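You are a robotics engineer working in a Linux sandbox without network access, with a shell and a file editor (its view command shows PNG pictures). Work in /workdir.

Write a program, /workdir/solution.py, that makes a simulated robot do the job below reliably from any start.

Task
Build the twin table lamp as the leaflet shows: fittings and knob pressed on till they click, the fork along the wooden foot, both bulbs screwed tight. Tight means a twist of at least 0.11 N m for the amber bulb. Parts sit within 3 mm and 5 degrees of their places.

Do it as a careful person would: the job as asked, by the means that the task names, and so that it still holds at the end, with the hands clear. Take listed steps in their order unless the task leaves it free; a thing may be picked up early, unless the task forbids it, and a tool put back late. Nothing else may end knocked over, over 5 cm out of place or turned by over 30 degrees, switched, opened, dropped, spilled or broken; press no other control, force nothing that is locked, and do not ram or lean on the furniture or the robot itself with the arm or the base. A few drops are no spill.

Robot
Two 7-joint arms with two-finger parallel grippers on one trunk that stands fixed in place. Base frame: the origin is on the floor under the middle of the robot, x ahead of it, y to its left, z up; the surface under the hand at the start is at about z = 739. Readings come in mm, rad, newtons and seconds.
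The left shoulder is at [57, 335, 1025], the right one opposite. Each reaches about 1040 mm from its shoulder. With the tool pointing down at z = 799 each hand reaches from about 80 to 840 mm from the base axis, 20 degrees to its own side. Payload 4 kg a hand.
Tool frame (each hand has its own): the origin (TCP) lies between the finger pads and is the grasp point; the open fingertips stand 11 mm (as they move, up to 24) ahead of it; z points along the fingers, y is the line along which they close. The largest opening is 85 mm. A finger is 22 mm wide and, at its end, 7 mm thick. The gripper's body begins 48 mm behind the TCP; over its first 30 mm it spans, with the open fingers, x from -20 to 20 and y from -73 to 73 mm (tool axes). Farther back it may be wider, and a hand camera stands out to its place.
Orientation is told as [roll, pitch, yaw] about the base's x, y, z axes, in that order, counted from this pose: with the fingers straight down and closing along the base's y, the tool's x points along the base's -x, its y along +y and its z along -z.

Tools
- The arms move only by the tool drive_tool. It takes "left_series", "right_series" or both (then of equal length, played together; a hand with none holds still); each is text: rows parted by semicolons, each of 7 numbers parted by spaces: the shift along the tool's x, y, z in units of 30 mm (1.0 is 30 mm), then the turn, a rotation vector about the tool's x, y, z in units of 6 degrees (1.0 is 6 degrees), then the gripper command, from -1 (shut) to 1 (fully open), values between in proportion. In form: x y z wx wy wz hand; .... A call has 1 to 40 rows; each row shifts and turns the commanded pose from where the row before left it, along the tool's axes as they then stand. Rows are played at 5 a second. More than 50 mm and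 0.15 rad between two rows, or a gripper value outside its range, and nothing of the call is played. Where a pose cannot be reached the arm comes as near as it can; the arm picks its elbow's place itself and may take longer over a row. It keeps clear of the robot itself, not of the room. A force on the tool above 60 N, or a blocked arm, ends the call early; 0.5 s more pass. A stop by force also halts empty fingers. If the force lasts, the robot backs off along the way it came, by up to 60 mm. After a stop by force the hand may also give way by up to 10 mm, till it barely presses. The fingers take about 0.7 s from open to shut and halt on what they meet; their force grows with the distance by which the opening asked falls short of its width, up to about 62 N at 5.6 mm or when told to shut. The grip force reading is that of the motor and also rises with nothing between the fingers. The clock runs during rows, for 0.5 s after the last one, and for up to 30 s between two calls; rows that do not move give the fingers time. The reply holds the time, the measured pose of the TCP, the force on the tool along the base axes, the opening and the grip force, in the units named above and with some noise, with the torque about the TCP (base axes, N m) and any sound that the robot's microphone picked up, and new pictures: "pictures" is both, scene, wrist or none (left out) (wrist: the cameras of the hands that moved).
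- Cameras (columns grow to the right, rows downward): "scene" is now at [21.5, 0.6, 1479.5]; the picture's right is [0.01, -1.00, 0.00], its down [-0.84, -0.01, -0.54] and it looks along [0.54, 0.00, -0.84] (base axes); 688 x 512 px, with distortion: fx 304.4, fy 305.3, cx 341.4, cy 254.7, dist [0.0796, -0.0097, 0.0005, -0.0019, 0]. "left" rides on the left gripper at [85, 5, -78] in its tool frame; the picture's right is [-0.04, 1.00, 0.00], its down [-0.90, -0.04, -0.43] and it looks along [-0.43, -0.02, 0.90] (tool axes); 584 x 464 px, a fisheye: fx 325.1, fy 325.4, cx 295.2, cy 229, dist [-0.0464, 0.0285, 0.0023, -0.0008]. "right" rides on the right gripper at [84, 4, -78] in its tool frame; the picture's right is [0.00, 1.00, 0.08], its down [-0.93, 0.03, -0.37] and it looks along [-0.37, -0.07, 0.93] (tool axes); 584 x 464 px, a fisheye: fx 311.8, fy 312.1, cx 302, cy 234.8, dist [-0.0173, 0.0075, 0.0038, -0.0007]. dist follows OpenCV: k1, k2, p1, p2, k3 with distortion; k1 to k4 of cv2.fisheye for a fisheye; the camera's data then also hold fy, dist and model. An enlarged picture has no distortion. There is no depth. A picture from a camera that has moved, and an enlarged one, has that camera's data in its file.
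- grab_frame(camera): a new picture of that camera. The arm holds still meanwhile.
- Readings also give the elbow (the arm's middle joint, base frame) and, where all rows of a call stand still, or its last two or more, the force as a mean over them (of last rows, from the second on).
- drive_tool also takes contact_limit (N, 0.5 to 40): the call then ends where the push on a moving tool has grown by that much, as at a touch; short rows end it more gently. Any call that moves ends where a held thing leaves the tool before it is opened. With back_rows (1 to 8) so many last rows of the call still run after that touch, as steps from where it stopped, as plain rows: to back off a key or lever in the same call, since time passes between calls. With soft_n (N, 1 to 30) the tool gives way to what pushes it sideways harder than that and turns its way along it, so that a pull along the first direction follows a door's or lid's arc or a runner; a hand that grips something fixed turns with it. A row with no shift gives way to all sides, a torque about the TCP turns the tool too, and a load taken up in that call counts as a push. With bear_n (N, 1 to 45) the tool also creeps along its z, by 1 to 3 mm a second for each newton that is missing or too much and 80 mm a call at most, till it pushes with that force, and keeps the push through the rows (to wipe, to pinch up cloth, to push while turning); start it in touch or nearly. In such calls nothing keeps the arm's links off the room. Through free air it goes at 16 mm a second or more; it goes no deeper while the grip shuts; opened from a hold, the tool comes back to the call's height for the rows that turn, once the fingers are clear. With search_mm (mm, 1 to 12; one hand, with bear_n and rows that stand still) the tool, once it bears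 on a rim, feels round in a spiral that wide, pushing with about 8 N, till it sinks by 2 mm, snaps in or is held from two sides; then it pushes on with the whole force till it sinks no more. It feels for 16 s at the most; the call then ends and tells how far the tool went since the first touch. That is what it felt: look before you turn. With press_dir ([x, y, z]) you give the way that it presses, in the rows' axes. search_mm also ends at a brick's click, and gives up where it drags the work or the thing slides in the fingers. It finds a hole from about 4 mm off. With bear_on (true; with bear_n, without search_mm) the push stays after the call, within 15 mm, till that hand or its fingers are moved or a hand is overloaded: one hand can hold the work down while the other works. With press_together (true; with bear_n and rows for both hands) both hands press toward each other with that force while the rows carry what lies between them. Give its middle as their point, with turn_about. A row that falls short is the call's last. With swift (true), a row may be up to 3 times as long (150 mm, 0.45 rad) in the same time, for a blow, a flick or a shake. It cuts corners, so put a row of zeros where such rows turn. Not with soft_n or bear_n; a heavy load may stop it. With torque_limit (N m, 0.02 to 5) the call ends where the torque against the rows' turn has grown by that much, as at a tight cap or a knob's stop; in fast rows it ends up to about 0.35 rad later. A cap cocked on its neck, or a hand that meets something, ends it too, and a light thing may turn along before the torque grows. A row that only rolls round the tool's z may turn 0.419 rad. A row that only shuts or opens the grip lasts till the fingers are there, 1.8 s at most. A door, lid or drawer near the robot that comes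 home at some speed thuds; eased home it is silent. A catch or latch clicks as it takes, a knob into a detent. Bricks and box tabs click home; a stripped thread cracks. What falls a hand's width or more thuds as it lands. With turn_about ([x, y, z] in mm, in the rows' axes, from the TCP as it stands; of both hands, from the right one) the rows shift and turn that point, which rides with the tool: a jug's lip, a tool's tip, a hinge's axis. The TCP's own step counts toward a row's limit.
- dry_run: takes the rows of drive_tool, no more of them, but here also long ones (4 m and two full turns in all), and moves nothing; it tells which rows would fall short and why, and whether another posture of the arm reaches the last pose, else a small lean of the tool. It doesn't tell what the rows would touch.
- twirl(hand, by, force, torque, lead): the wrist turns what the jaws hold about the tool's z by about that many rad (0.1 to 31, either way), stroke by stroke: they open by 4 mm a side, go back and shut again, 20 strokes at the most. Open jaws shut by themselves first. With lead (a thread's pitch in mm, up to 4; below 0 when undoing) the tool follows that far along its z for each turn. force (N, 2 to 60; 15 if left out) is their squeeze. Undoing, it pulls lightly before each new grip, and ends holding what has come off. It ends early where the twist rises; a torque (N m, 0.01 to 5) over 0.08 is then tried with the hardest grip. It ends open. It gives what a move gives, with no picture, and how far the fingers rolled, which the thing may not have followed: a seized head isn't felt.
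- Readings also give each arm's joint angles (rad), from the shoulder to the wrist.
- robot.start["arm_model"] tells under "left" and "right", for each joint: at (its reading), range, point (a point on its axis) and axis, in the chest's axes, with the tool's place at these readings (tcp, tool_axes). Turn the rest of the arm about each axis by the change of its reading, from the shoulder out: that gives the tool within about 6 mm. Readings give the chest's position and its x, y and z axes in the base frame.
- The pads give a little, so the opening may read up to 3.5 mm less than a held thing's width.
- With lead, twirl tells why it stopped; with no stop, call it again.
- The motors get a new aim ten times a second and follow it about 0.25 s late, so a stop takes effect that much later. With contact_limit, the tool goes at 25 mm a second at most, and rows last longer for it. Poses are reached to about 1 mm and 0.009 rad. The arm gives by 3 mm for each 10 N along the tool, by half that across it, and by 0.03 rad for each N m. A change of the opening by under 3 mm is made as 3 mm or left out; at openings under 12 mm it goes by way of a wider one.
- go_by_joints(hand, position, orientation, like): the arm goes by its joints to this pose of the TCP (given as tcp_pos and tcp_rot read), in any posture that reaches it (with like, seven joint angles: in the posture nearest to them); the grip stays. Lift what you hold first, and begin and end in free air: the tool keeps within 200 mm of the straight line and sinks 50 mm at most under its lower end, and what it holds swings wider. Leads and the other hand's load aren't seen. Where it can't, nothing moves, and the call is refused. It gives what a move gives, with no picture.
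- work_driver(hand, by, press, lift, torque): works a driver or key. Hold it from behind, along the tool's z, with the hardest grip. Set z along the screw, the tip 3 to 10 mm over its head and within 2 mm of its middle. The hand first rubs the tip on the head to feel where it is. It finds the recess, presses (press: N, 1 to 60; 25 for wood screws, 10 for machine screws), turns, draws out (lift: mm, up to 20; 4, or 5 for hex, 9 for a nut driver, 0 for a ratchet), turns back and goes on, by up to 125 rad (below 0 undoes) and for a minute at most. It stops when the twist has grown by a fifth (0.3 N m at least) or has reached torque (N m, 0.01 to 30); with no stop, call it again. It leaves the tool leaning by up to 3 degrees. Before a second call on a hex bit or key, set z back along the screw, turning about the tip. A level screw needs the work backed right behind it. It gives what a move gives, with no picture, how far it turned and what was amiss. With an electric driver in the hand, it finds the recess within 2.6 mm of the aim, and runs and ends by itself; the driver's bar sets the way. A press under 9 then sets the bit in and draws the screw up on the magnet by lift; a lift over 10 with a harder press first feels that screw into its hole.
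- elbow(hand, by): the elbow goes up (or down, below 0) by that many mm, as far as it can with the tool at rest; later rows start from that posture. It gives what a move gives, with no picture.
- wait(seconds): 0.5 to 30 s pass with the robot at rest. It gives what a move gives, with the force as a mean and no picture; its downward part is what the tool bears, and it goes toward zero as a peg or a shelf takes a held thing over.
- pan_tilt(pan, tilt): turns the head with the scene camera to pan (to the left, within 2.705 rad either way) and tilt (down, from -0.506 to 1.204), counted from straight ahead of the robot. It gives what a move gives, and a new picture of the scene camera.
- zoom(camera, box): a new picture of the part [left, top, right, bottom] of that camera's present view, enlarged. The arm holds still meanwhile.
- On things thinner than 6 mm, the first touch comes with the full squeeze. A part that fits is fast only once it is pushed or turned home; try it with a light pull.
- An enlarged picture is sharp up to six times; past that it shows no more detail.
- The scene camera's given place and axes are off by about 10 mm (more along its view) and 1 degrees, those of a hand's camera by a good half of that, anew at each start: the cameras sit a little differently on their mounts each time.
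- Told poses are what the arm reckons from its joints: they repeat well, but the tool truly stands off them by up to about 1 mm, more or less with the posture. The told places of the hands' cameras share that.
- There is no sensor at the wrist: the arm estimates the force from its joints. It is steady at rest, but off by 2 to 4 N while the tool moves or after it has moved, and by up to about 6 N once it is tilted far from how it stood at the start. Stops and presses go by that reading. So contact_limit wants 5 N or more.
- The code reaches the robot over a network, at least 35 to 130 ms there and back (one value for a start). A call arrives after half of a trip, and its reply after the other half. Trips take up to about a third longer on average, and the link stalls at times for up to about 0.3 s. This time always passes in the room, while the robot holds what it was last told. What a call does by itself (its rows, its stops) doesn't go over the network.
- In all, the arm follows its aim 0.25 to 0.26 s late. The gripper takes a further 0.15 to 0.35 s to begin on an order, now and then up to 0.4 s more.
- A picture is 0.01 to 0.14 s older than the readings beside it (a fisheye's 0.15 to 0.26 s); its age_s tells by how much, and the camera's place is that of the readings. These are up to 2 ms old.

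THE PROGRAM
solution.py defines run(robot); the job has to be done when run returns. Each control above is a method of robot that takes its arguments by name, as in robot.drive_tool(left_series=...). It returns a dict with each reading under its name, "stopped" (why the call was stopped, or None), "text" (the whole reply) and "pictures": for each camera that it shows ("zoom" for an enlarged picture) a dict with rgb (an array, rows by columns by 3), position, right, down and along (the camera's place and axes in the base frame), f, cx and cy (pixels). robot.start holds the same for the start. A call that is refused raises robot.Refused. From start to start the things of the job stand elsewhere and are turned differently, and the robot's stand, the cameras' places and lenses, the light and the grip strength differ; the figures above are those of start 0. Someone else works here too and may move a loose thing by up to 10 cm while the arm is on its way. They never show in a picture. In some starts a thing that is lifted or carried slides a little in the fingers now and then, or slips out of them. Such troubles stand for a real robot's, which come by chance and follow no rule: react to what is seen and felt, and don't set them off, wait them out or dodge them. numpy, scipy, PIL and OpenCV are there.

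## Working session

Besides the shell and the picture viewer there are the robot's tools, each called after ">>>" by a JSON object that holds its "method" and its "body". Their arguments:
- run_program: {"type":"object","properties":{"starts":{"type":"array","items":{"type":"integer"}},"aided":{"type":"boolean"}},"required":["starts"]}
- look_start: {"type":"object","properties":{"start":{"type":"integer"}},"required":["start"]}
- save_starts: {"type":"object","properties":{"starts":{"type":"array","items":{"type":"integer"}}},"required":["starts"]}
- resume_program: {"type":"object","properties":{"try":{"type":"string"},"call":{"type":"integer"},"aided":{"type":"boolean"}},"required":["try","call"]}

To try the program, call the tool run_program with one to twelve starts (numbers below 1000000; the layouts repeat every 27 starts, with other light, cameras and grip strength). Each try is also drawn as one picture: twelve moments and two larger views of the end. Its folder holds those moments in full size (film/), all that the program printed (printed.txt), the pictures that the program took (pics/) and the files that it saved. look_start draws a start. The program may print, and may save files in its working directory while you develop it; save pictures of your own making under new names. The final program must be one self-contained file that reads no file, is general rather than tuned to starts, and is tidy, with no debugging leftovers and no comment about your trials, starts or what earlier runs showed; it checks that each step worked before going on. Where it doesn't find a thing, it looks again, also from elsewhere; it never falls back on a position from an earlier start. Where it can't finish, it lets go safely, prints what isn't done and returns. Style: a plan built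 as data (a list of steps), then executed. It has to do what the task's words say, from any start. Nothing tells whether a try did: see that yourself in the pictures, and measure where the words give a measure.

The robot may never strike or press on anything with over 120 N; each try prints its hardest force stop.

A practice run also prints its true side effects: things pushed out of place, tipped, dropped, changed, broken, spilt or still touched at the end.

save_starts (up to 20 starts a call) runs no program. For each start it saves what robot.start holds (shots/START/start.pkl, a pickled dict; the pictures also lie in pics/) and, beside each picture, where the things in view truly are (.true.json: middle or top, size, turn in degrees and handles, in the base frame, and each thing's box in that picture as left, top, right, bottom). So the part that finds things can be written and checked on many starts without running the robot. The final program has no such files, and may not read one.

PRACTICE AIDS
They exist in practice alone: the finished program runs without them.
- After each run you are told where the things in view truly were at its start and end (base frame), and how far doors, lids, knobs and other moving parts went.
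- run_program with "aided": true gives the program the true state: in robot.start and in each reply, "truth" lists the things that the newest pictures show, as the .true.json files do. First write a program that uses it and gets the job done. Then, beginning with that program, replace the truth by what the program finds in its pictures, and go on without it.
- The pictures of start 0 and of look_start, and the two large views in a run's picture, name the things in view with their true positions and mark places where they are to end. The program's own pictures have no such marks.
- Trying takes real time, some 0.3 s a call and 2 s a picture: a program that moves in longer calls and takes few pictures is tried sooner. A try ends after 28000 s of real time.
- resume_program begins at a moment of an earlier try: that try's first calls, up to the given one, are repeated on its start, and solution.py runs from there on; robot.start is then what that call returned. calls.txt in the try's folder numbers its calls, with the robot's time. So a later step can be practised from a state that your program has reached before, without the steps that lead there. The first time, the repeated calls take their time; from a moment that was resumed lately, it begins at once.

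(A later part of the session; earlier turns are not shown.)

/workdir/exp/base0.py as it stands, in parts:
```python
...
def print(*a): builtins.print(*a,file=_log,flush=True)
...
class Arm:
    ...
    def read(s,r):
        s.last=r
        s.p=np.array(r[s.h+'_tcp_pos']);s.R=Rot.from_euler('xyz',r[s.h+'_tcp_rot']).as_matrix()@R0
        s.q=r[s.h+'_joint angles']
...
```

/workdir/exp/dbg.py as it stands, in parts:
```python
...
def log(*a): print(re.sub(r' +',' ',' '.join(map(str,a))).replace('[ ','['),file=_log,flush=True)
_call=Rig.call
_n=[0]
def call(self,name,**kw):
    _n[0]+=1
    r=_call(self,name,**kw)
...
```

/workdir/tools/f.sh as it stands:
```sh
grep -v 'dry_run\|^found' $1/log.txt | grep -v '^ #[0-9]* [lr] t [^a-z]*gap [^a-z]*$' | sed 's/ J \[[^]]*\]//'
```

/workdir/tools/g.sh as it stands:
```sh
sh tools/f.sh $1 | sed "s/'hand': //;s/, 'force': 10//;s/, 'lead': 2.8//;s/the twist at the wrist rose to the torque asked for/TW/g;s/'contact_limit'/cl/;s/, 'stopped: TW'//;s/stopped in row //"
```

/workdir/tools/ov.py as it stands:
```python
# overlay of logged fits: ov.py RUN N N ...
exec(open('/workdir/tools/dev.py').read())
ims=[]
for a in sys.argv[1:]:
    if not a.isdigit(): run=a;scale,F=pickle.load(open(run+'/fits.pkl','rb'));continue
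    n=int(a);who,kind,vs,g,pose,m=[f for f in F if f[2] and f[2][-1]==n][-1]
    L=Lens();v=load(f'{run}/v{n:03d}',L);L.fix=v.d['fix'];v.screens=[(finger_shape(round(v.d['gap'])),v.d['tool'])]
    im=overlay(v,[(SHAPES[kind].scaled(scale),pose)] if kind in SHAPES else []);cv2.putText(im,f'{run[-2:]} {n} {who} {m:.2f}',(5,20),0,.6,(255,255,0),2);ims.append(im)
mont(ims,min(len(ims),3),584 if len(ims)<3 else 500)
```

>>> {"method": "run_program", "body": {"starts": [34,60,55,56,63]}}

```text
start 34: the program ran to its end; ended at 2403 s after 1135 calls; force stops 0; side effects: none; picture: runs/024_start34/film.png
truly, at the start (base frame, mm): wooden lamp foot middle [426.0, 59.0, 760.0], turned -87.0 degrees; drilled pipe shade middle [341.0, 248.0, 766.0], turned -122.0 degrees; drilled pipe shade middle [581.0, -12.0, 766.0], turned -176.0 degrees; black dimmer knob middle [672.0, 189.0, 742.0], turned -167.0 degrees; white stem pipe middle [474.0, 193.0, 771.0], turned -135.0 degrees; grey pipe fork middle [688.0, 64.0, 785.0], turned -103.0 degrees; red end cap middle [606.0, 115.0, 743.0], turned -110.0 degrees; black lamp holder middle [716.0, -125.0, 756.0], turned -137.0 degrees; amber bulb middle [404.0, -124.0, 747.0], turned 166.0 degrees; black lamp holder middle [494.0, -243.0, 756.0], turned -25.0 degrees; amber bulb middle [706.0, -236.0, 747.0], turned -93.0 degrees; opal bulb middle [587.0, 334.0, 764.0], turned -105.0 degrees; four-hole block middle [552.0, -136.0, 742.0], turned -114.0 degrees; blue gland nut middle [487.0, 361.0, 757.0], turned -105.0 degrees; white cable gland middle [536.0, 348.0, 753.0], turned -105.0 degrees; drilled parts block middle [536.0, 348.0, 744.0], turned -105.0 degrees
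truly, at the end (base frame, mm): wooden lamp foot middle [419.0, 55.0, 760.0], turned -93.0 degrees; drilled pipe shade middle [430.0, 114.0, 929.0], turned -147.0 degrees; drilled pipe shade middle [431.0, -6.0, 929.0], turned 142.0 degrees; black dimmer knob middle [390.0, 0.0, 775.0], turned 158.0 degrees; white stem pipe middle [431.0, 54.0, 807.0], turned -158.0 degrees; grey pipe fork middle [431.0, 54.0, 860.0], turned -89.0 degrees; red end cap middle [431.0, 54.0, 885.0], turned -131.0 degrees; black lamp holder middle [430.0, 114.0, 902.0], turned -112.0 degrees; amber bulb middle [430.0, 114.0, 938.0], turned -47.0 degrees; black lamp holder middle [432.0, -6.0, 902.0], turned -1.0 degrees; amber bulb middle [432.0, -6.0, 938.0], turned 11.0 degrees; cream lamp holder middle [501.0, 478.0, 752.0], turned -97.0 degrees; silver reflector cone middle [600.0, 471.0, 748.0], turned 76.0 degrees; blue gland nut middle [487.0, 361.0, 757.0], turned -105.0 degrees; slim shade jar middle [714.0, 567.0, 781.0], turned -64.0 degrees; white cable gland middle [536.0, 348.0, 753.0], turned -105.0 degrees
cap: the fork is not where it was
fork: the fork does not lie along the foot
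fork: the fork does not lie along the foot
fork: the fork does not lie along the foot
fork: the fork does not lie along the foot
fork: the fork does not lie along the foot
fork: the lamp is not where it was
Not done: straighten fork

start 60: the program ran to its end; ended at 1181 s after 533 calls; force stops 0; side effects: none; picture: runs/024_start60/film.png
truly, at the start (base frame, mm): wooden lamp foot middle [597.0, 17.0, 767.0], turned -91.0 degrees; drilled pipe shade middle [660.0, 168.0, 773.0], turned 96.0 degrees; drilled pipe shade middle [763.0, 199.0, 773.0], turned 47.0 degrees; black dimmer knob middle [734.0, -77.0, 749.0], turned 139.0 degrees; white stem pipe middle [467.0, 147.0, 778.0], turned -131.0 degrees; grey pipe fork middle [745.0, 79.0, 785.0], turned 151.0 degrees; red end cap middle [630.0, 276.0, 750.0], turned -141.0 degrees; black lamp holder middle [456.0, 64.0, 763.0], turned 180.0 degrees; amber bulb middle [411.0, -11.0, 754.0], turned 162.0 degrees; black lamp holder middle [601.0, -280.0, 763.0], turned -39.0 degrees; amber bulb middle [742.0, -240.0, 754.0], turned 6.0 degrees; blue gland nut middle [530.0, 289.0, 764.0], turned -60.0 degrees; white cable gland middle [572.0, 314.0, 760.0], turned -60.0 degrees; drilled parts block middle [572.0, 314.0, 752.0], turned -60.0 degrees; opal bulb middle [616.0, 340.0, 771.0], turned -60.0 degrees; cream lamp holder middle [570.0, 402.0, 759.0], turned -119.0 degrees
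truly, at the end (base frame, mm): wooden lamp foot middle [598.0, 17.0, 767.0], turned -90.0 degrees; drilled pipe shade middle [609.0, 76.0, 931.0], turned 66.0 degrees; drilled pipe shade middle [609.0, -41.0, 931.0], turned 32.0 degrees; black dimmer knob middle [572.0, -37.0, 782.0], turned 153.0 degrees; white stem pipe middle [609.0, 17.0, 813.0], turned -129.0 degrees; grey pipe fork middle [609.0, 17.0, 863.0], turned 90.0 degrees; red end cap middle [609.0, 17.0, 888.0], turned -62.0 degrees; black lamp holder middle [610.0, -41.0, 905.0], turned 164.0 degrees; amber bulb middle [609.0, -40.0, 940.0], turned -121.0 degrees; black lamp holder middle [609.0, 75.0, 905.0], turned -9.0 degrees; amber bulb middle [609.0, 75.0, 940.0], turned 52.0 degrees; cream lamp holder middle [570.0, 402.0, 759.0], turned -119.0 degrees; silver reflector cone middle [637.0, 418.0, 757.0], turned 101.0 degrees; opal bulb middle [616.0, 340.0, 771.0], turned -60.0 degrees; slim shade jar middle [756.0, 499.0, 786.0], turned -140.0 degrees; white cable gland middle [572.0, 314.0, 760.0], turned -60.0 degrees
cap: the cap is not where it was
The lamp is built.

start 55: the program ran to its end; ended at 1018 s after 436 calls; force stops 0; side effects: none; picture: runs/024_start55/film.png
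truly, at the start (base frame, mm): wooden lamp foot middle [523.0, -19.0, 770.0], turned 10.0 degrees; drilled pipe shade middle [609.0, 164.0, 776.0], turned -119.0 degrees; drilled pipe shade middle [767.0, 223.0, 776.0], turned -137.0 degrees; black dimmer knob middle [616.0, 241.0, 751.0], turned 19.0 degrees; white stem pipe middle [627.0, 109.0, 781.0], turned -62.0 degrees; grey pipe fork middle [703.0, 24.0, 788.0], turned -67.0 degrees; red end cap middle [802.0, 51.0, 752.0], turned 50.0 degrees; black lamp holder middle [503.0, -253.0, 765.0], turned 154.0 degrees; amber bulb middle [710.0, -352.0, 756.0], turned -74.0 degrees; black lamp holder middle [499.0, -131.0, 765.0], turned 50.0 degrees; amber bulb middle [744.0, -215.0, 756.0], turned 158.0 degrees; blue gland nut middle [611.0, 303.0, 766.0], turned -96.0 degrees; four-hole block middle [622.0, -216.0, 752.0], turned -96.0 degrees; white cable gland middle [660.0, 298.0, 762.0], turned -96.0 degrees; drilled parts block middle [660.0, 298.0, 754.0], turned -96.0 degrees; opal bulb middle [713.0, 292.0, 774.0], turned -96.0 degrees
truly, at the end (base frame, mm): wooden lamp foot middle [523.0, -19.0, 770.0], turned 9.0 degrees; drilled pipe shade middle [580.0, 2.0, 939.0], turned -134.0 degrees; drilled pipe shade middle [462.0, -17.0, 938.0], turned 163.0 degrees; black dimmer knob middle [582.0, -37.0, 785.0], turned 79.0 degrees; white stem pipe middle [521.0, -8.0, 817.0], turned -32.0 degrees; grey pipe fork middle [521.0, -8.0, 869.0], turned -171.0 degrees; red end cap middle [521.0, -8.0, 894.0], turned 50.0 degrees; black lamp holder middle [462.0, -18.0, 911.0], turned -177.0 degrees; amber bulb middle [579.0, 2.0, 947.0], turned 60.0 degrees; black lamp holder middle [580.0, 2.0,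 912.0], turned 65.0 degrees; amber bulb middle [462.0, -18.0, 947.0], turned -172.0 degrees; cream lamp holder middle [680.0, 377.0, 761.0], turned -48.0 degrees; blue gland nut middle [611.0, 303.0, 766.0], turned -96.0 degrees; slim shade jar middle [789.0, 440.0, 785.0], turned -62.0 degrees; white cable gland middle [660.0, 298.0, 762.0], turned -96.0 degrees; drilled parts block middle [660.0, 298.0, 754.0], turned -96.0 degrees
The lamp is built.

start 56: the program ran to its end; ended at 1286 s after 590 calls; force stops 0; side effects: none; picture: runs/024_start56/film.png
truly, at the start (base frame, mm): wooden lamp foot middle [598.0, 7.0, 761.0], turned -87.0 degrees; drilled pipe shade middle [753.0, 242.0, 767.0], turned -80.0 degrees; drilled pipe shade middle [565.0, 219.0, 767.0], turned 50.0 degrees; black dimmer knob middle [519.0, -300.0, 743.0], turned 56.0 degrees; white stem pipe middle [479.0, 116.0, 772.0], turned -108.0 degrees; grey pipe fork middle [777.0, 58.0, 785.0], turned -149.0 degrees; red end cap middle [625.0, 208.0, 744.0], turned 3.0 degrees; black lamp holder middle [472.0, -27.0, 757.0], turned -61.0 degrees; amber bulb middle [780.0, -238.0, 748.0], turned 170.0 degrees; black lamp holder middle [528.0, -166.0, 757.0], turned 7.0 degrees; amber bulb middle [680.0, 64.0, 748.0], turned 118.0 degrees; blue gland nut middle [523.0, 339.0, 758.0], turned -118.0 degrees; opal bulb middle [612.0, 291.0, 765.0], turned -118.0 degrees; white cable gland middle [566.0, 316.0, 754.0], turned -118.0 degrees; drilled parts block middle [566.0, 316.0, 745.0], turned -118.0 degrees; cream lamp holder middle [561.0, 413.0, 753.0], turned -95.0 degrees
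truly, at the end (base frame, mm): wooden lamp foot middle [572.0, 7.0, 761.0], turned -87.0 degrees; drilled pipe shade middle [580.0, 67.0, 926.0], turned 99.0 degrees; drilled pipe shade middle [588.0, -50.0, 926.0], turned 5.0 degrees; black dimmer knob middle [549.0, -49.0, 775.0], turned 87.0 degrees; white stem pipe middle [584.0, 8.0, 807.0], turned -107.0 degrees; grey pipe fork middle [584.0, 8.0, 858.0], turned -86.0 degrees; red end cap middle [584.0, 8.0, 882.0], turned 95.0 degrees; black lamp holder middle [580.0, 66.0, 899.0], turned -45.0 degrees; amber bulb middle [580.0, 66.0, 934.0], turned 25.0 degrees; black lamp holder middle [587.0, -50.0, 899.0], turned 21.0 degrees; amber bulb middle [587.0, -49.0, 934.0], turned -112.0 degrees; cream lamp holder middle [561.0, 413.0, 753.0], turned -95.0 degrees; black lamp body middle [665.0, 716.0, 791.0], turned -53.0 degrees; blue gland nut middle [523.0, 339.0, 758.0], turned -118.0 degrees; slim shade jar middle [724.0, 454.0, 781.0], turned -147.0 degrees; silver reflector cone middle [658.0, 409.0, 751.0], turned 87.0 degrees
first bulb: the right arm stopped short: out of reach
The lamp is built.

start 63: the program ran to its end; ended at 1235 s after 561 calls; force stops 0; side effects: none; picture: runs/024_start63/film.png
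truly, at the start (base frame, mm): wooden lamp foot middle [565.0, 57.0, 767.0], turned -175.0 degrees; drilled pipe shade middle [611.0, 296.0, 773.0], turned -39.0 degrees; drilled pipe shade middle [728.0, 161.0, 773.0], turned 149.0 degrees; black dimmer knob middle [698.0, 15.0, 749.0], turned -74.0 degrees; white stem pipe middle [650.0, 144.0, 778.0], turned -95.0 degrees; grey pipe fork middle [805.0, 44.0, 791.0], turned -86.0 degrees; red end cap middle [701.0, 267.0, 750.0], turned 171.0 degrees; black lamp holder middle [525.0, -89.0, 763.0], turned 170.0 degrees; amber bulb middle [685.0, -65.0, 754.0], turned -82.0 degrees; black lamp holder middle [592.0, -179.0, 763.0], turned -132.0 degrees; amber bulb middle [707.0, -234.0, 754.0], turned 180.0 degrees; blue gland nut middle [580.0, 371.0, 764.0], turned -90.0 degrees; white cable gland middle [630.0, 370.0, 760.0], turned -90.0 degrees; opal bulb middle [682.0, 370.0, 771.0], turned -90.0 degrees; drilled parts block middle [630.0, 370.0, 751.0], turned -90.0 degrees; cream lamp holder middle [573.0, 443.0, 759.0], turned -108.0 degrees
truly, at the end (base frame, mm): wooden lamp foot middle [565.0, 57.0, 767.0], turned -175.0 degrees; drilled pipe shade middle [508.0, 39.0, 934.0], turned -24.0 degrees; drilled pipe shade middle [625.0, 52.0, 934.0], turned 134.0 degrees; black dimmer knob middle [508.0, 78.0, 782.0], turned -74.0 degrees; white stem pipe middle [566.0, 45.0, 813.0], turned -110.0 degrees; grey pipe fork middle [567.0, 45.0, 865.0], turned -174.0 degrees; red end cap middle [567.0, 45.0, 890.0], turned 156.0 degrees; black lamp holder middle [508.0, 39.0, 907.0], turned -175.0 degrees; amber bulb middle [508.0, 39.0, 942.0], turned 52.0 degrees; black lamp holder middle [625.0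, 51.0, 907.0], turned -116.0 degrees; amber bulb middle [624.0, 51.0, 943.0], turned -86.0 degrees; cream lamp holder middle [573.0, 443.0, 759.0], turned -108.0 degrees; blue gland nut middle [580.0, 371.0, 764.0], turned -90.0 degrees; white cable gland middle [630.0, 370.0, 760.0], turned -90.0 degrees; silver reflector cone middle [692.0, 460.0, 756.0], turned 68.0 degrees; drilled parts block middle [630.0, 370.0, 751.0], turned -90.0 degrees
second bulb: the bulb cannot get to its seat as it is held
The lamp is built.
```

```bash
cd /workdir; cat > tools/h.sh <<'EOF'
sh tools/g.sh runs/$1 | grep -v "fit spot_foot" | grep -v "{cl: 12}.*gap [0-9.]* *$" | cut -c1-170
EOF
sh tools/h.sh 024_start34 | awk '/STEP press_on fork/,/STEP press_on first/' | grep -v "sight_load\|fit sight " | head -28; echo ....; sh tools/h.sh 024_start34 | grep -A1 -B0 "fit follow\|STEP" | grep "follow\|STEP" | head -16; sh tools/h.sh 024_start34 | awk '/STEP straighten/,0' | head -22;  sh tools/h.sh 024_start34 | tail -8
```

```text
STEP press_on fork call 138 cpu 51
way 266 left cost 3.4 width 19 lean 8 8 [685.1 64.8 825.2] [434.4 60.6 899.7]
 #145 l {cl: 8} t 283.3 [684.6 64.5 825.5] F [0.1 0.6 0.4] gap 31.2 
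fit sight_seat stem [152] d [0.1 -0.2 0. ] rot [0. 0. 0.] m 0.90
fit sight_seat stem [152, 155] d [0.2 -0.2 0. ] rot [0. 0. 0.] m 0.89
togo 22.8 side [0.3 0.1]
 #157 l {cl: 6} t 298.0 [433.7 60.7 902.1] F [-1.1 1.6 0.3] gap 19.2 11 (left hand): TOUCH 
togo 2.6 side [-0.2 0.5]
 #159 l {'bear_n': 14} t 299.9 [434.1 60.3 901.7] F [-1.4 3.3 12. ] gap 19.2 
 #160 l {'bear_n': 22} t 301.6 [434.3 60.3 901.4] F [-3.3 5.2 19.7] gap 19.2 
 #161 l {'bear_n': 1} t 303.4 [433.8 60.9 901.7] F [-0.4 1.1 -0.2] gap 19.2 
togo 2.2 side [0.1 0.2]
fit leave_in_seat fork [164] d [-0. -0.1 3. ] rot [0.1 -0. 0.5] m 0.40
 #170 r {cl: 8} t 320.7 [436.2 59.7 911.3] F [-1.2 -0.3 1. ] gap 0.0 15 (right hand): TOUCH 
 #172 r {'bear_n': 25} t 322.7 [436.6 60.2 911. ] F [-4.6 -5.1 25.9] gap 0.0 
 #173 r {'bear_n': 35} t 324.4 [436.6 60. 910.2] F [-5.5 -6.1 34.7] gap 0.0 ['heard: snap']
 #174 r {'bear_n': 1} t 326.2 [436.6 59.6 911.4] F [0.2 1.3 0.3] gap 0.0 
STEP press_on cap call 175 cpu 55
way 309 left cost 0.6 width 26 lean 0 0 [604.8 114.7 760.4] [436.4 59.5 901.5]
 #186 l {cl: 8} t 353.4 [606.2 114. 760.2] F [-1.9 2.4 -0.6] gap 37.9 
fit sight_seat fork [193] d [-2.4 -0.2 -0. ] rot [0. 0. 0.] m 0.37
TROUBLE the fork is not where it was
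 #204 l {cl: 5} t 379.8 [471.2 239.8 760.6] F [-0.9 1.6 1.3] gap 25.9 14 (left hand): TOUCH 
fit fit foot [238, 261] d [0. -0.2 0. ] rot [0. 0. -0.2] m 0.69
fit follow ? [238, 261] d [0.8 0.4 0. ] rot [0. 0. 3.7] m 0.79
fit update cap [238, 261] d [-0. 0.2 -0.4] rot [1.2 0.6 -0. ] m 0.00
way 246 left cost 0.6 width 26 lean 0 0 [470.6 239.9 760.4] [437.2 59.6 901.5]
 #272 l {cl: 8} t 525.2 [470.3 238.4 760.2] F [-1.4 1.2 0.1] gap 37.9 
....
STEP press_on knob call 3 cpu 0
STEP press_on stem call 100 cpu 44
STEP press_on fork call 138 cpu 51
STEP press_on cap call 175 cpu 55
fit follow ? [238, 261] d [0.8 0.4 0. ] rot [0. 0. 3.7] m 0.79
STEP press_on first holder call 291 cpu 92
STEP press_on second holder call 328 cpu 98
STEP screw_in first bulb call 369 cpu 103
fit follow ? [434] d [0. 0.1 0. ] rot [0. 0. 0.2] m 0.70
fit follow ? [434] d [-1.4 0.3 0. ] rot [0. 0. 0.7] m 0.80
STEP screw_in second bulb call 434 cpu 113
fit follow ? [512] d [0.3 -0.6 0. ] rot [0. 0. -0.1] m 0.77
fit follow ? [512] d [-1.8 -0.3 0. ] rot [0. 0. 0.] m 0.80
STEP set_on first shade call 512 cpu 122
STEP set_on second shade call 539 cpu 129
STEP straighten fork call 574 cpu 134
STEP straighten fork call 574 cpu 134
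fit follow ? [577] d [0.7 0.7 0. ] rot [0. 0. -0.3] m 0.72
fit follow ? [577] d [-2. -0.5 0. ] rot [0. 0. 0.] m 0.78
fit sight shade [581] d [-0.9 -0.6 0.1] rot [0. 0. 0.] m 0.78
fit sight shade [583] d [0.1 -0.2 0. ] rot [0. 0. 0.] m 0.76
 #584 l {cl: 8} t 1244.6 [443.6 -0.1 961.1] F [-1.1 1.6 0.3] gap 66.5 
 #586 l {cl: 25} t 1247.7 [442.8 -0.3 962.3] F [2. 2. 2.1] gap 54.0 
fit follow ? [591] d [-0.4 0. 0. ] rot [0. 0. -0.1] m 0.72
fit follow ? [591] d [-1.8 -0.5 0. ] rot [0. 0. -0.] m 0.78
fit sight shade [595] d [-0.6 -0.2 0. ] rot [0. 0. 0.] m 0.77
fit sight shade [597] d [0.1 -0.4 0. ] rot [0. 0. 0.] m 0.76
 #598 l {cl: 8} t 1277.3 [443.9 0.5 961.9] F [0.3 1.2 0.8] gap 66.5 
 #601 l {cl: 25} t 1281.4 [441.6 0.2 961.7] F [2.9 2.5 0.3] gap 53.5 
fit follow ? [606] d [-0.3 0.1 0. ] rot [0. 0. -0.2] m 0.72
fit follow ? [606] d [-2. -0.5 0. ] rot [0. 0. -0.2] m 0.78
fit sight shade [610] d [-0.5 -0.5 0. ] rot [0. 0. 0.] m 0.78
fit sight shade [612] d [-0.2 -0.5 0. ] rot [0. 0. 0.] m 0.77
 #613 l {cl: 8} t 1311.2 [442.5 0. 961.2] F [-0.9 1.6 0.8] gap 66.5 
 #615 l {cl: 25} t 1314.4 [441.1 -0. 962.4] F [3.4 0.3 2.3] gap 54.0 
fit follow ? [620] d [-0.3 -0.3 0. ] rot [0. 0. -0.3] m 0.75
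fit follow ? [620] d [-1.8 -0.4 0. ] rot [0. 0. -0.3] m 0.79
fit sight shade [624] d [-0.7 -0.8 0. ] rot [0. 0. 0.] m 0.78
 #1073 l {cl: 25} t 2279.5 [430.5 113.7 960.6] F [-3.9 1.1 1.6] gap 54.0 
TROUBLE the fork does not lie along the foot
fit fit foot [1129, 1104] d [0.4 0.2 0. ] rot [0. 0. -0.4] m 0.67
fit follow ? [1129, 1104] d [-1.1 -1.6 0. ] rot [0. 0. 0.5] m 0.40
fit follow ? [1134] d [1.1 3.5 0. ] rot [0. 0. -0.] m 0.23
fit follow ? [1134] d [-1.5 2.3 0. ] rot [0. 0. 0.3] m 0.69
TROUBLE the lamp is not where it was
END cpu 286 rss 535
```

```bash
cd /workdir && python - <<'EOF'
import re,glob,numpy as np
for f in sorted(glob.glob('runs/024*/log.txt')):
    R=np.array([[*map(float,a.split()),float(m)] for a,m in re.findall(r'fit spot_foot \S+ \S+ d \[([^]]*)\].* m (\S+)',open(f).read())])
    print(f[5:16],len(R),'first',R[:2,3],'merit pct',np.percentile(R[2:,3],[0,10,50,100]).round(2),'dist',np.percentile(np.hypot(R[2:,0],R[2:,1]),[50,90,100]).round(1))
EOF
grep -B6 -A1 TROUBLE runs/024_start56/log.txt | cut -c1-220; grep -B12 TROUBLE runs/024_start63/log.txt | cut -c1-200; grep END runs/024*/log.txt
```

```text
024_start34 71 first [0.81 0.68] merit pct [0.04 0.21 0.77 0.81] dist [0.6 1.  7.6]
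024_start55 36 first [0.31 0.73] merit pct [0.75 0.81 0.84 0.86] dist [0.6 0.7 0.7]
024_start56 64 first [0.39 0.49] merit pct [0.   0.04 0.72 0.79] dist [2.  5.1 8.3]
024_start60 51 first [0.24 0.53] merit pct [0.01 0.02 0.73 0.78] dist [0.9 6.3 7.7]
024_start63 48 first [0.79 0.64] merit pct [0.63 0.7  0.71 0.75] dist [2.1 2.5 3.2]
 #302 r {'contact_limit': 8} t 552.8 [608.7 5.8 900.5] F [0.3 0.3 1.1] gap 38.0 J [0.4 0.9 -0.2 1. 0.1 1.2 0.8] 
 #303 r t 553.7 [610.1 5.9 901.8] F [-0.7 -0.3 0. ] gap 38.0 J [0.4 0.9 -0.2 1. 0.1 1.2 0.8] 
 #304 r t 555.5 [609.6 6.2 902.3] F [-2.2 -0.2 0.5] gap 25.2 J [0.4 0.9 -0.2 1. 0.1 1.2 0.8] 
 #305 r {'contact_limit': 25} t 559.4 [571.4 5.2 905.9] F [8.8 0.9 3.5] gap 25.2 J [0.4 0.8 -0.2 1.2 0.1 1.1 0.7] 
 #306 r t 561.9 [572.8 5.3 904.6] F [3.1 -1.4 -0.7] gap 38.0 J [0.4 0.8 -0.2 1.2 0.1 1. 0.7] 
 #307 r t 564.4 [563.9 -2.2 963.8] F [0.1 -0.5 -1.1] gap 37.6 J [0.4 0.7 -0.2 1.1 0.1 1.2 0.8] 
TROUBLE the right arm stopped short: out of reach
fit spot_foot foot [308] d [4.7 1. 0. ] rot [0. 0. 0.2] m 0.45
fit spot_foot foot [308] d [-0.1 1.3 0. ] rot [0. 0. 0.2] m 0.75
TROUBLE the lamp has been moved
 #309 r t 568.9 [469.1 -560.3 1017.6] F [0.4 0.2 0.8] gap 37.6 J [-0.4 0.4 0.2 1.4 -0.1 1.3 0.6] 
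 #352 dry_run r every row is in reach
 #353 dry_run l every row is in reach
 #354 dry_run r every row is in reach
way 8 right cost 26.6 width 34 lean 38 -48 [718. -247.7 769.2] [614.7 54.7 962.2]
 #355 r t 737.9 [714.2 -281.8 817.9] F [-0.9 -0.7 -2.8] gap 42.1 J [-0.3 1.4 -0.5 0.5 -0.1 1.6 1.9] 
fit sight bulb [356] d [0.1 -0.3 -0. ] rot [0. -0. -0.2] m 0.76
 #357 r t 739.5 [723. -266.8 794.6] F [-1.6 -0.5 -1.6] gap 42.1 J [-0.3 1.4 -0.5 0.4 -0.1 1.6 1.9] 
fit sight bulb [358] d [-0.4 0.2 -0. ] rot [-0. -0. -0.3] m 0.79
 #359 r {'contact_limit': 8} t 742.9 [717. -248.5 769.2] F [0.2 -0.5 -2.9] gap 42.1 J [-0.3 1.4 -0.5 0.6 -0.1 1.5 1.9] 
 #360 r t 744.7 [717. -248.3 769.3] F [0.2 -0.3 -2.7] gap 35.1 J [-0.3 1.4 -0.5 0.6 -0.1 1.5 1.9] 
 #361 r t 746.7 [717.1 -248.9 801.6] F [-0.3 -0.6 -4.7] gap 35.1 J [-0.3 1.3 -0.5 0.6 -0.1 1.5 1.9] 
fit sight_load bulb [362] d [0.1 0.8 0.6] rot [-0. 0. -0.] m 0.75
TROUBLE the bulb cannot get to its seat as it is held
runs/024_start34/log.txt:END cpu 286 rss 535
runs/024_start55/log.txt:END cpu 100 rss 429
runs/024_start56/log.txt:END cpu 148 rss 485
runs/024_start60/log.txt:END cpu 146 rss 482
runs/024_start63/log.txt:END cpu 116 rss 485
```

```bash
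cd /workdir && awk '/STEP press_on fork/,/STEP press_on cap/' runs/024_start34/log.txt | grep "^fit" | grep -v spot; grep -h "leave_in_seat fork\|check_seat fork" runs/02[034]*/log.txt | awk '{print $(NF-2),$NF}' | tr '\n' ';'; grep spot_foot runs/024_start{34,60,56}/log.txt | awk '$NF<0.55' | awk '{print substr($1,15,2),$4,$NF}' | tr '\n' ';'; python tools/ov.py runs/024_start34 154 164 193 && cp /tmp/m.png /tmp/m1.png
```

```text
fit sight fork [142] d [0.2 -0.3 0.7] rot [-0. 0. 0.] m 0.81
fit sight fork [144] d [0.1 -0. -0.2] rot [-0. 0. 0.] m 0.79
fit sight_load fork [148] d [0. 0.8 0.4] rot [-0.1 -0.1 0. ] m 0.72
fit sight_load fork [151] d [0.1 0.4 -0.1] rot [-0.1 -0.1 -0. ] m 0.70
fit sight_seat stem [152] d [0.1 -0.2 0. ] rot [0. 0. 0.] m 0.90
fit sight_load fork [154] d [0.3 -0.3 -0.2] rot [0.1 0.3 -0. ] m 0.71
fit sight_seat stem [152, 155] d [0.2 -0.2 0. ] rot [0. 0. 0.] m 0.89
fit leave_in_seat fork [164] d [-0. -0.1 3. ] rot [0.1 -0. 0.5] m 0.40
fit sight fork [168] d [-0.4 0.2 -0.4] rot [0. 0. 4.8] m 0.49
-0.3] 0.82;0.1] 0.82;0.4] 0.81;] 0.81;-0.2] 0.78;0.3] 0.80;] 0.82;0.5] 0.75;0.2] 0.87;-0.1] 0.77;-0.3] 0.76;0.3] 0.68;0.5] 0.40;-0.3] 0.77;-0.1] 0.80;0.4] 0.70;0.6] 0.79;34 [1013] 0.21;34 [1013] 0.21;34 [1015] 0.06;34 [1015] 0.05;34 [1125] 0.04;34 [1125] 0.04;34 [1127] 0.06;34 [1127] 0.04;60 [63] 0.24;60 [63] 0.53;60 [380] 0.07;60 [380] 0.02;60 [382] 0.01;60 [382] 0.06;60 [384] 0.01;60 [384] 0.07;60 [395] 0.01;60 [395] 0.10;60 [446] 0.01;60 [446] 0.04;60 [448] 0.04;60 [448] 0.10;60 [450] 0.04;60 [450] 0.05;60 [461] 0.01;60 [461] 0.05;56 [63] 0.39;56 [63] 0.49;56 [148] 0.38;56 [148] 0.38;56 [308] 0.45;56 [402] 0.02;56 [402] 0.03;56 [404] 0.05;56 [404] 0.06;56 [406] 0.02;56 [406] 0.05;56 [418] 0.01;56 [418] 0.00;56 [454] 0.52;56 [454] 0.51;56 [456] 0.47;56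 [456] 0.47;56 [458] 0.49;56 [458] 0.49;56 [504] 0.14;56 [504] 0.15;56 [506] 0.06;56 [506] 0.07;56 [508] 0.01;56 [508] 0.07;56 [519] 0.04;56 [519] 0.07;
```

View /tmp/m1.png

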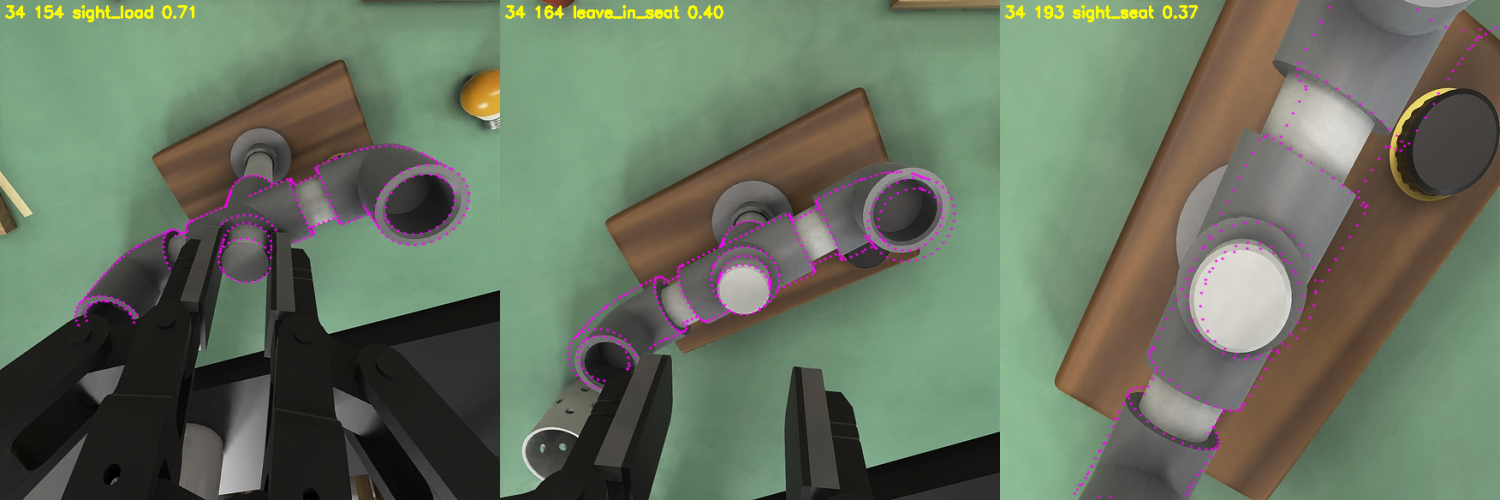

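```bash
cd /workdir && sed -n 50,102p src/45_search.py; grep -n "rough\b\|48 \* Z\|foot\[2, 3\]" src/*.py | grep -v "^src/47"
```

```text
        return np.where(self.backdrop, np.cumsum(self.backdrop, 0) * self.CELL * 1.6, heights)

    def hunches(self, shape, turns, screens):
        """Poses, turned in one of the given ways, at which the shape's colours fill it and end at its sides."""
        points, normals, colours = (values[::len(values) // 150 + 1] for values in shape.skin(5))
        outer = (((points - shape.middle) * normals).sum(1) > 0) & (shape.distance(points + 8 * normals) > 6)
        names, numbers, counts = np.unique(colours, return_inverse=True, return_counts=True)
        shares = np.pad([self.share(name) for name in names], [(0, 0)] + [(25, 25)] * 3, "edge")
        strides = np.array(shares.strides) // shares.itemsize
        filled = ndimage.uniform_filter(self.share(names[counts.argmax()]), (int(shape.radius / 8),) * 2 + (1,))
        cells = np.argwhere((filled > 0.35) & ~self.backdrop[..., None])
        rise = (cells[:, 2] + 0.5) * self.CELL + shape.lowest(turns[0] @ shift(-shape.middle))
        cells = cells[(rise > -4) & (rise < 40)]
        for other, pose in screens:
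            local = apply(inverse(pose), self.corner + cells * self.CELL)
            taken = length(local - other.middle) < other.radius + 4
            taken[taken] = other.encloses(local[taken], 4)
            cells = cells[~taken]
        scores, places = np.zeros((len(cells), len(turns)), np.float32), cells @ strides[1:]
        for column, turned in zip(scores.T, turns):
            for depth, weight, used in ((-2, 1.5, slice(None)), (8, -1, outer & (abs(normals @ turned[2, :3]) < 0.7))):
                steps = np.round(apply(turned, points - shape.middle + depth * normals) / self.CELL).astype(int)
                offsets = (np.column_stack([numbers, steps + 25]) @ strides)[used]
                column += weight * sum(shares.ravel()[offset:].take(places) for offset in offsets) / len(offsets)
        for _ in range(5 if len(turns) > 1 else 10):
            if scores.size and scores.max() > 0.4:
                best = scores.max(1).argmax()
                for way in np.argsort(-scores[best])[:4]:
                    yield shift(self.corner + cells[best] * self.CELL) @ turns[way] @ shift(-shape.middle)
                scores[length((cells - cells[best])[:, :2]) * self.CELL < 0.8 * shape.radius] = 0

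    def views_of(self, point, screens=()):
        """The nearest pictures that show the point."""
        views = [view for view in self.views if in_sight(point[None], view, screens)[0]]
        return sorted(views, key=lambda view: length(view.eye - point))[:8]

    def find(self, kind, shape, screens):
        """The pose of one more part of this kind, and how well the pictures bear it out."""
        rough = []
        for tilt in REST_TILTS[kind]:
            for pose in self.hunches(shape, rest_turns(kind, tilt), screens):
                views = self.views_of(apply(pose, shape.middle), screens)
                if len(views) > 1 and not overlaps(shape, pose, screens):
                    rough.append((*best_shift(shape, pose, views, grid(*[spaced(-4, 4, 2)] * 3), 1.5), views))
        fits = [(None, 0.0)]
        for pose, _, views in sorted(rough, key=lambda fit: -fit[1])[:6]:
            pose, support = refine(shape, pose, views, freedom(3, 3, 3, 0, 0, 0.2), screens, (shape.radius / 20, 2, 1.5, 1.2))
            odd = int(pose[2, 2] < -0.9) + (kind != "fork" and abs(shape.lowest(pose) - self.table) > 4)
            if not overlaps(shape, pose, screens):
                fits.append((pose, support * np.sqrt(colour_match(shape, pose, views, screens)) * 0.85 ** odd))
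        return best_of(fits)


src/30_view.py:66:        """Where the rays through the pixels meet a level plane."""
src/45_search.py:38:        """The cells through which hardly any picture shows the table, as far as they stand on it."""
src/45_search.py:88:        rough = []
src/45_search.py:93:                    rough.append((*best_shift(shape, pose, views, grid(*[spaced(-4, 4, 2)] * 3), 1.5), views))
src/45_search.py:95:        for pose, _, views in sorted(rough, key=lambda fit: -fit[1])[:6]:
src/60_robot.py:120:        """The rows that take the tool from where it is through the poses."""
src/60_robot.py:141:        """Moves through free air, in straight lines through the waypoints."""
src/65_bench.py:40:        self.table, self.scale = foot[2, 3], scale
src/65_bench.py:109:            return self.fit_foot(guess, volume.views_of(apply(guess, 48 * Z)))
src/80_builder.py:28:        """Takes an arm to the pose through free air, with the other one parked unless it holds the lamp."""
src/80_builder.py:85:        rough, merit = rough_foot(shape, Volume(views, TABLE_GUESS))
src/80_builder.py:89:            views += self.look_round(arm, apply(rough, shape.middle), 260)
src/80_builder.py:91:        found = calibrate(shape, rough, views)
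```

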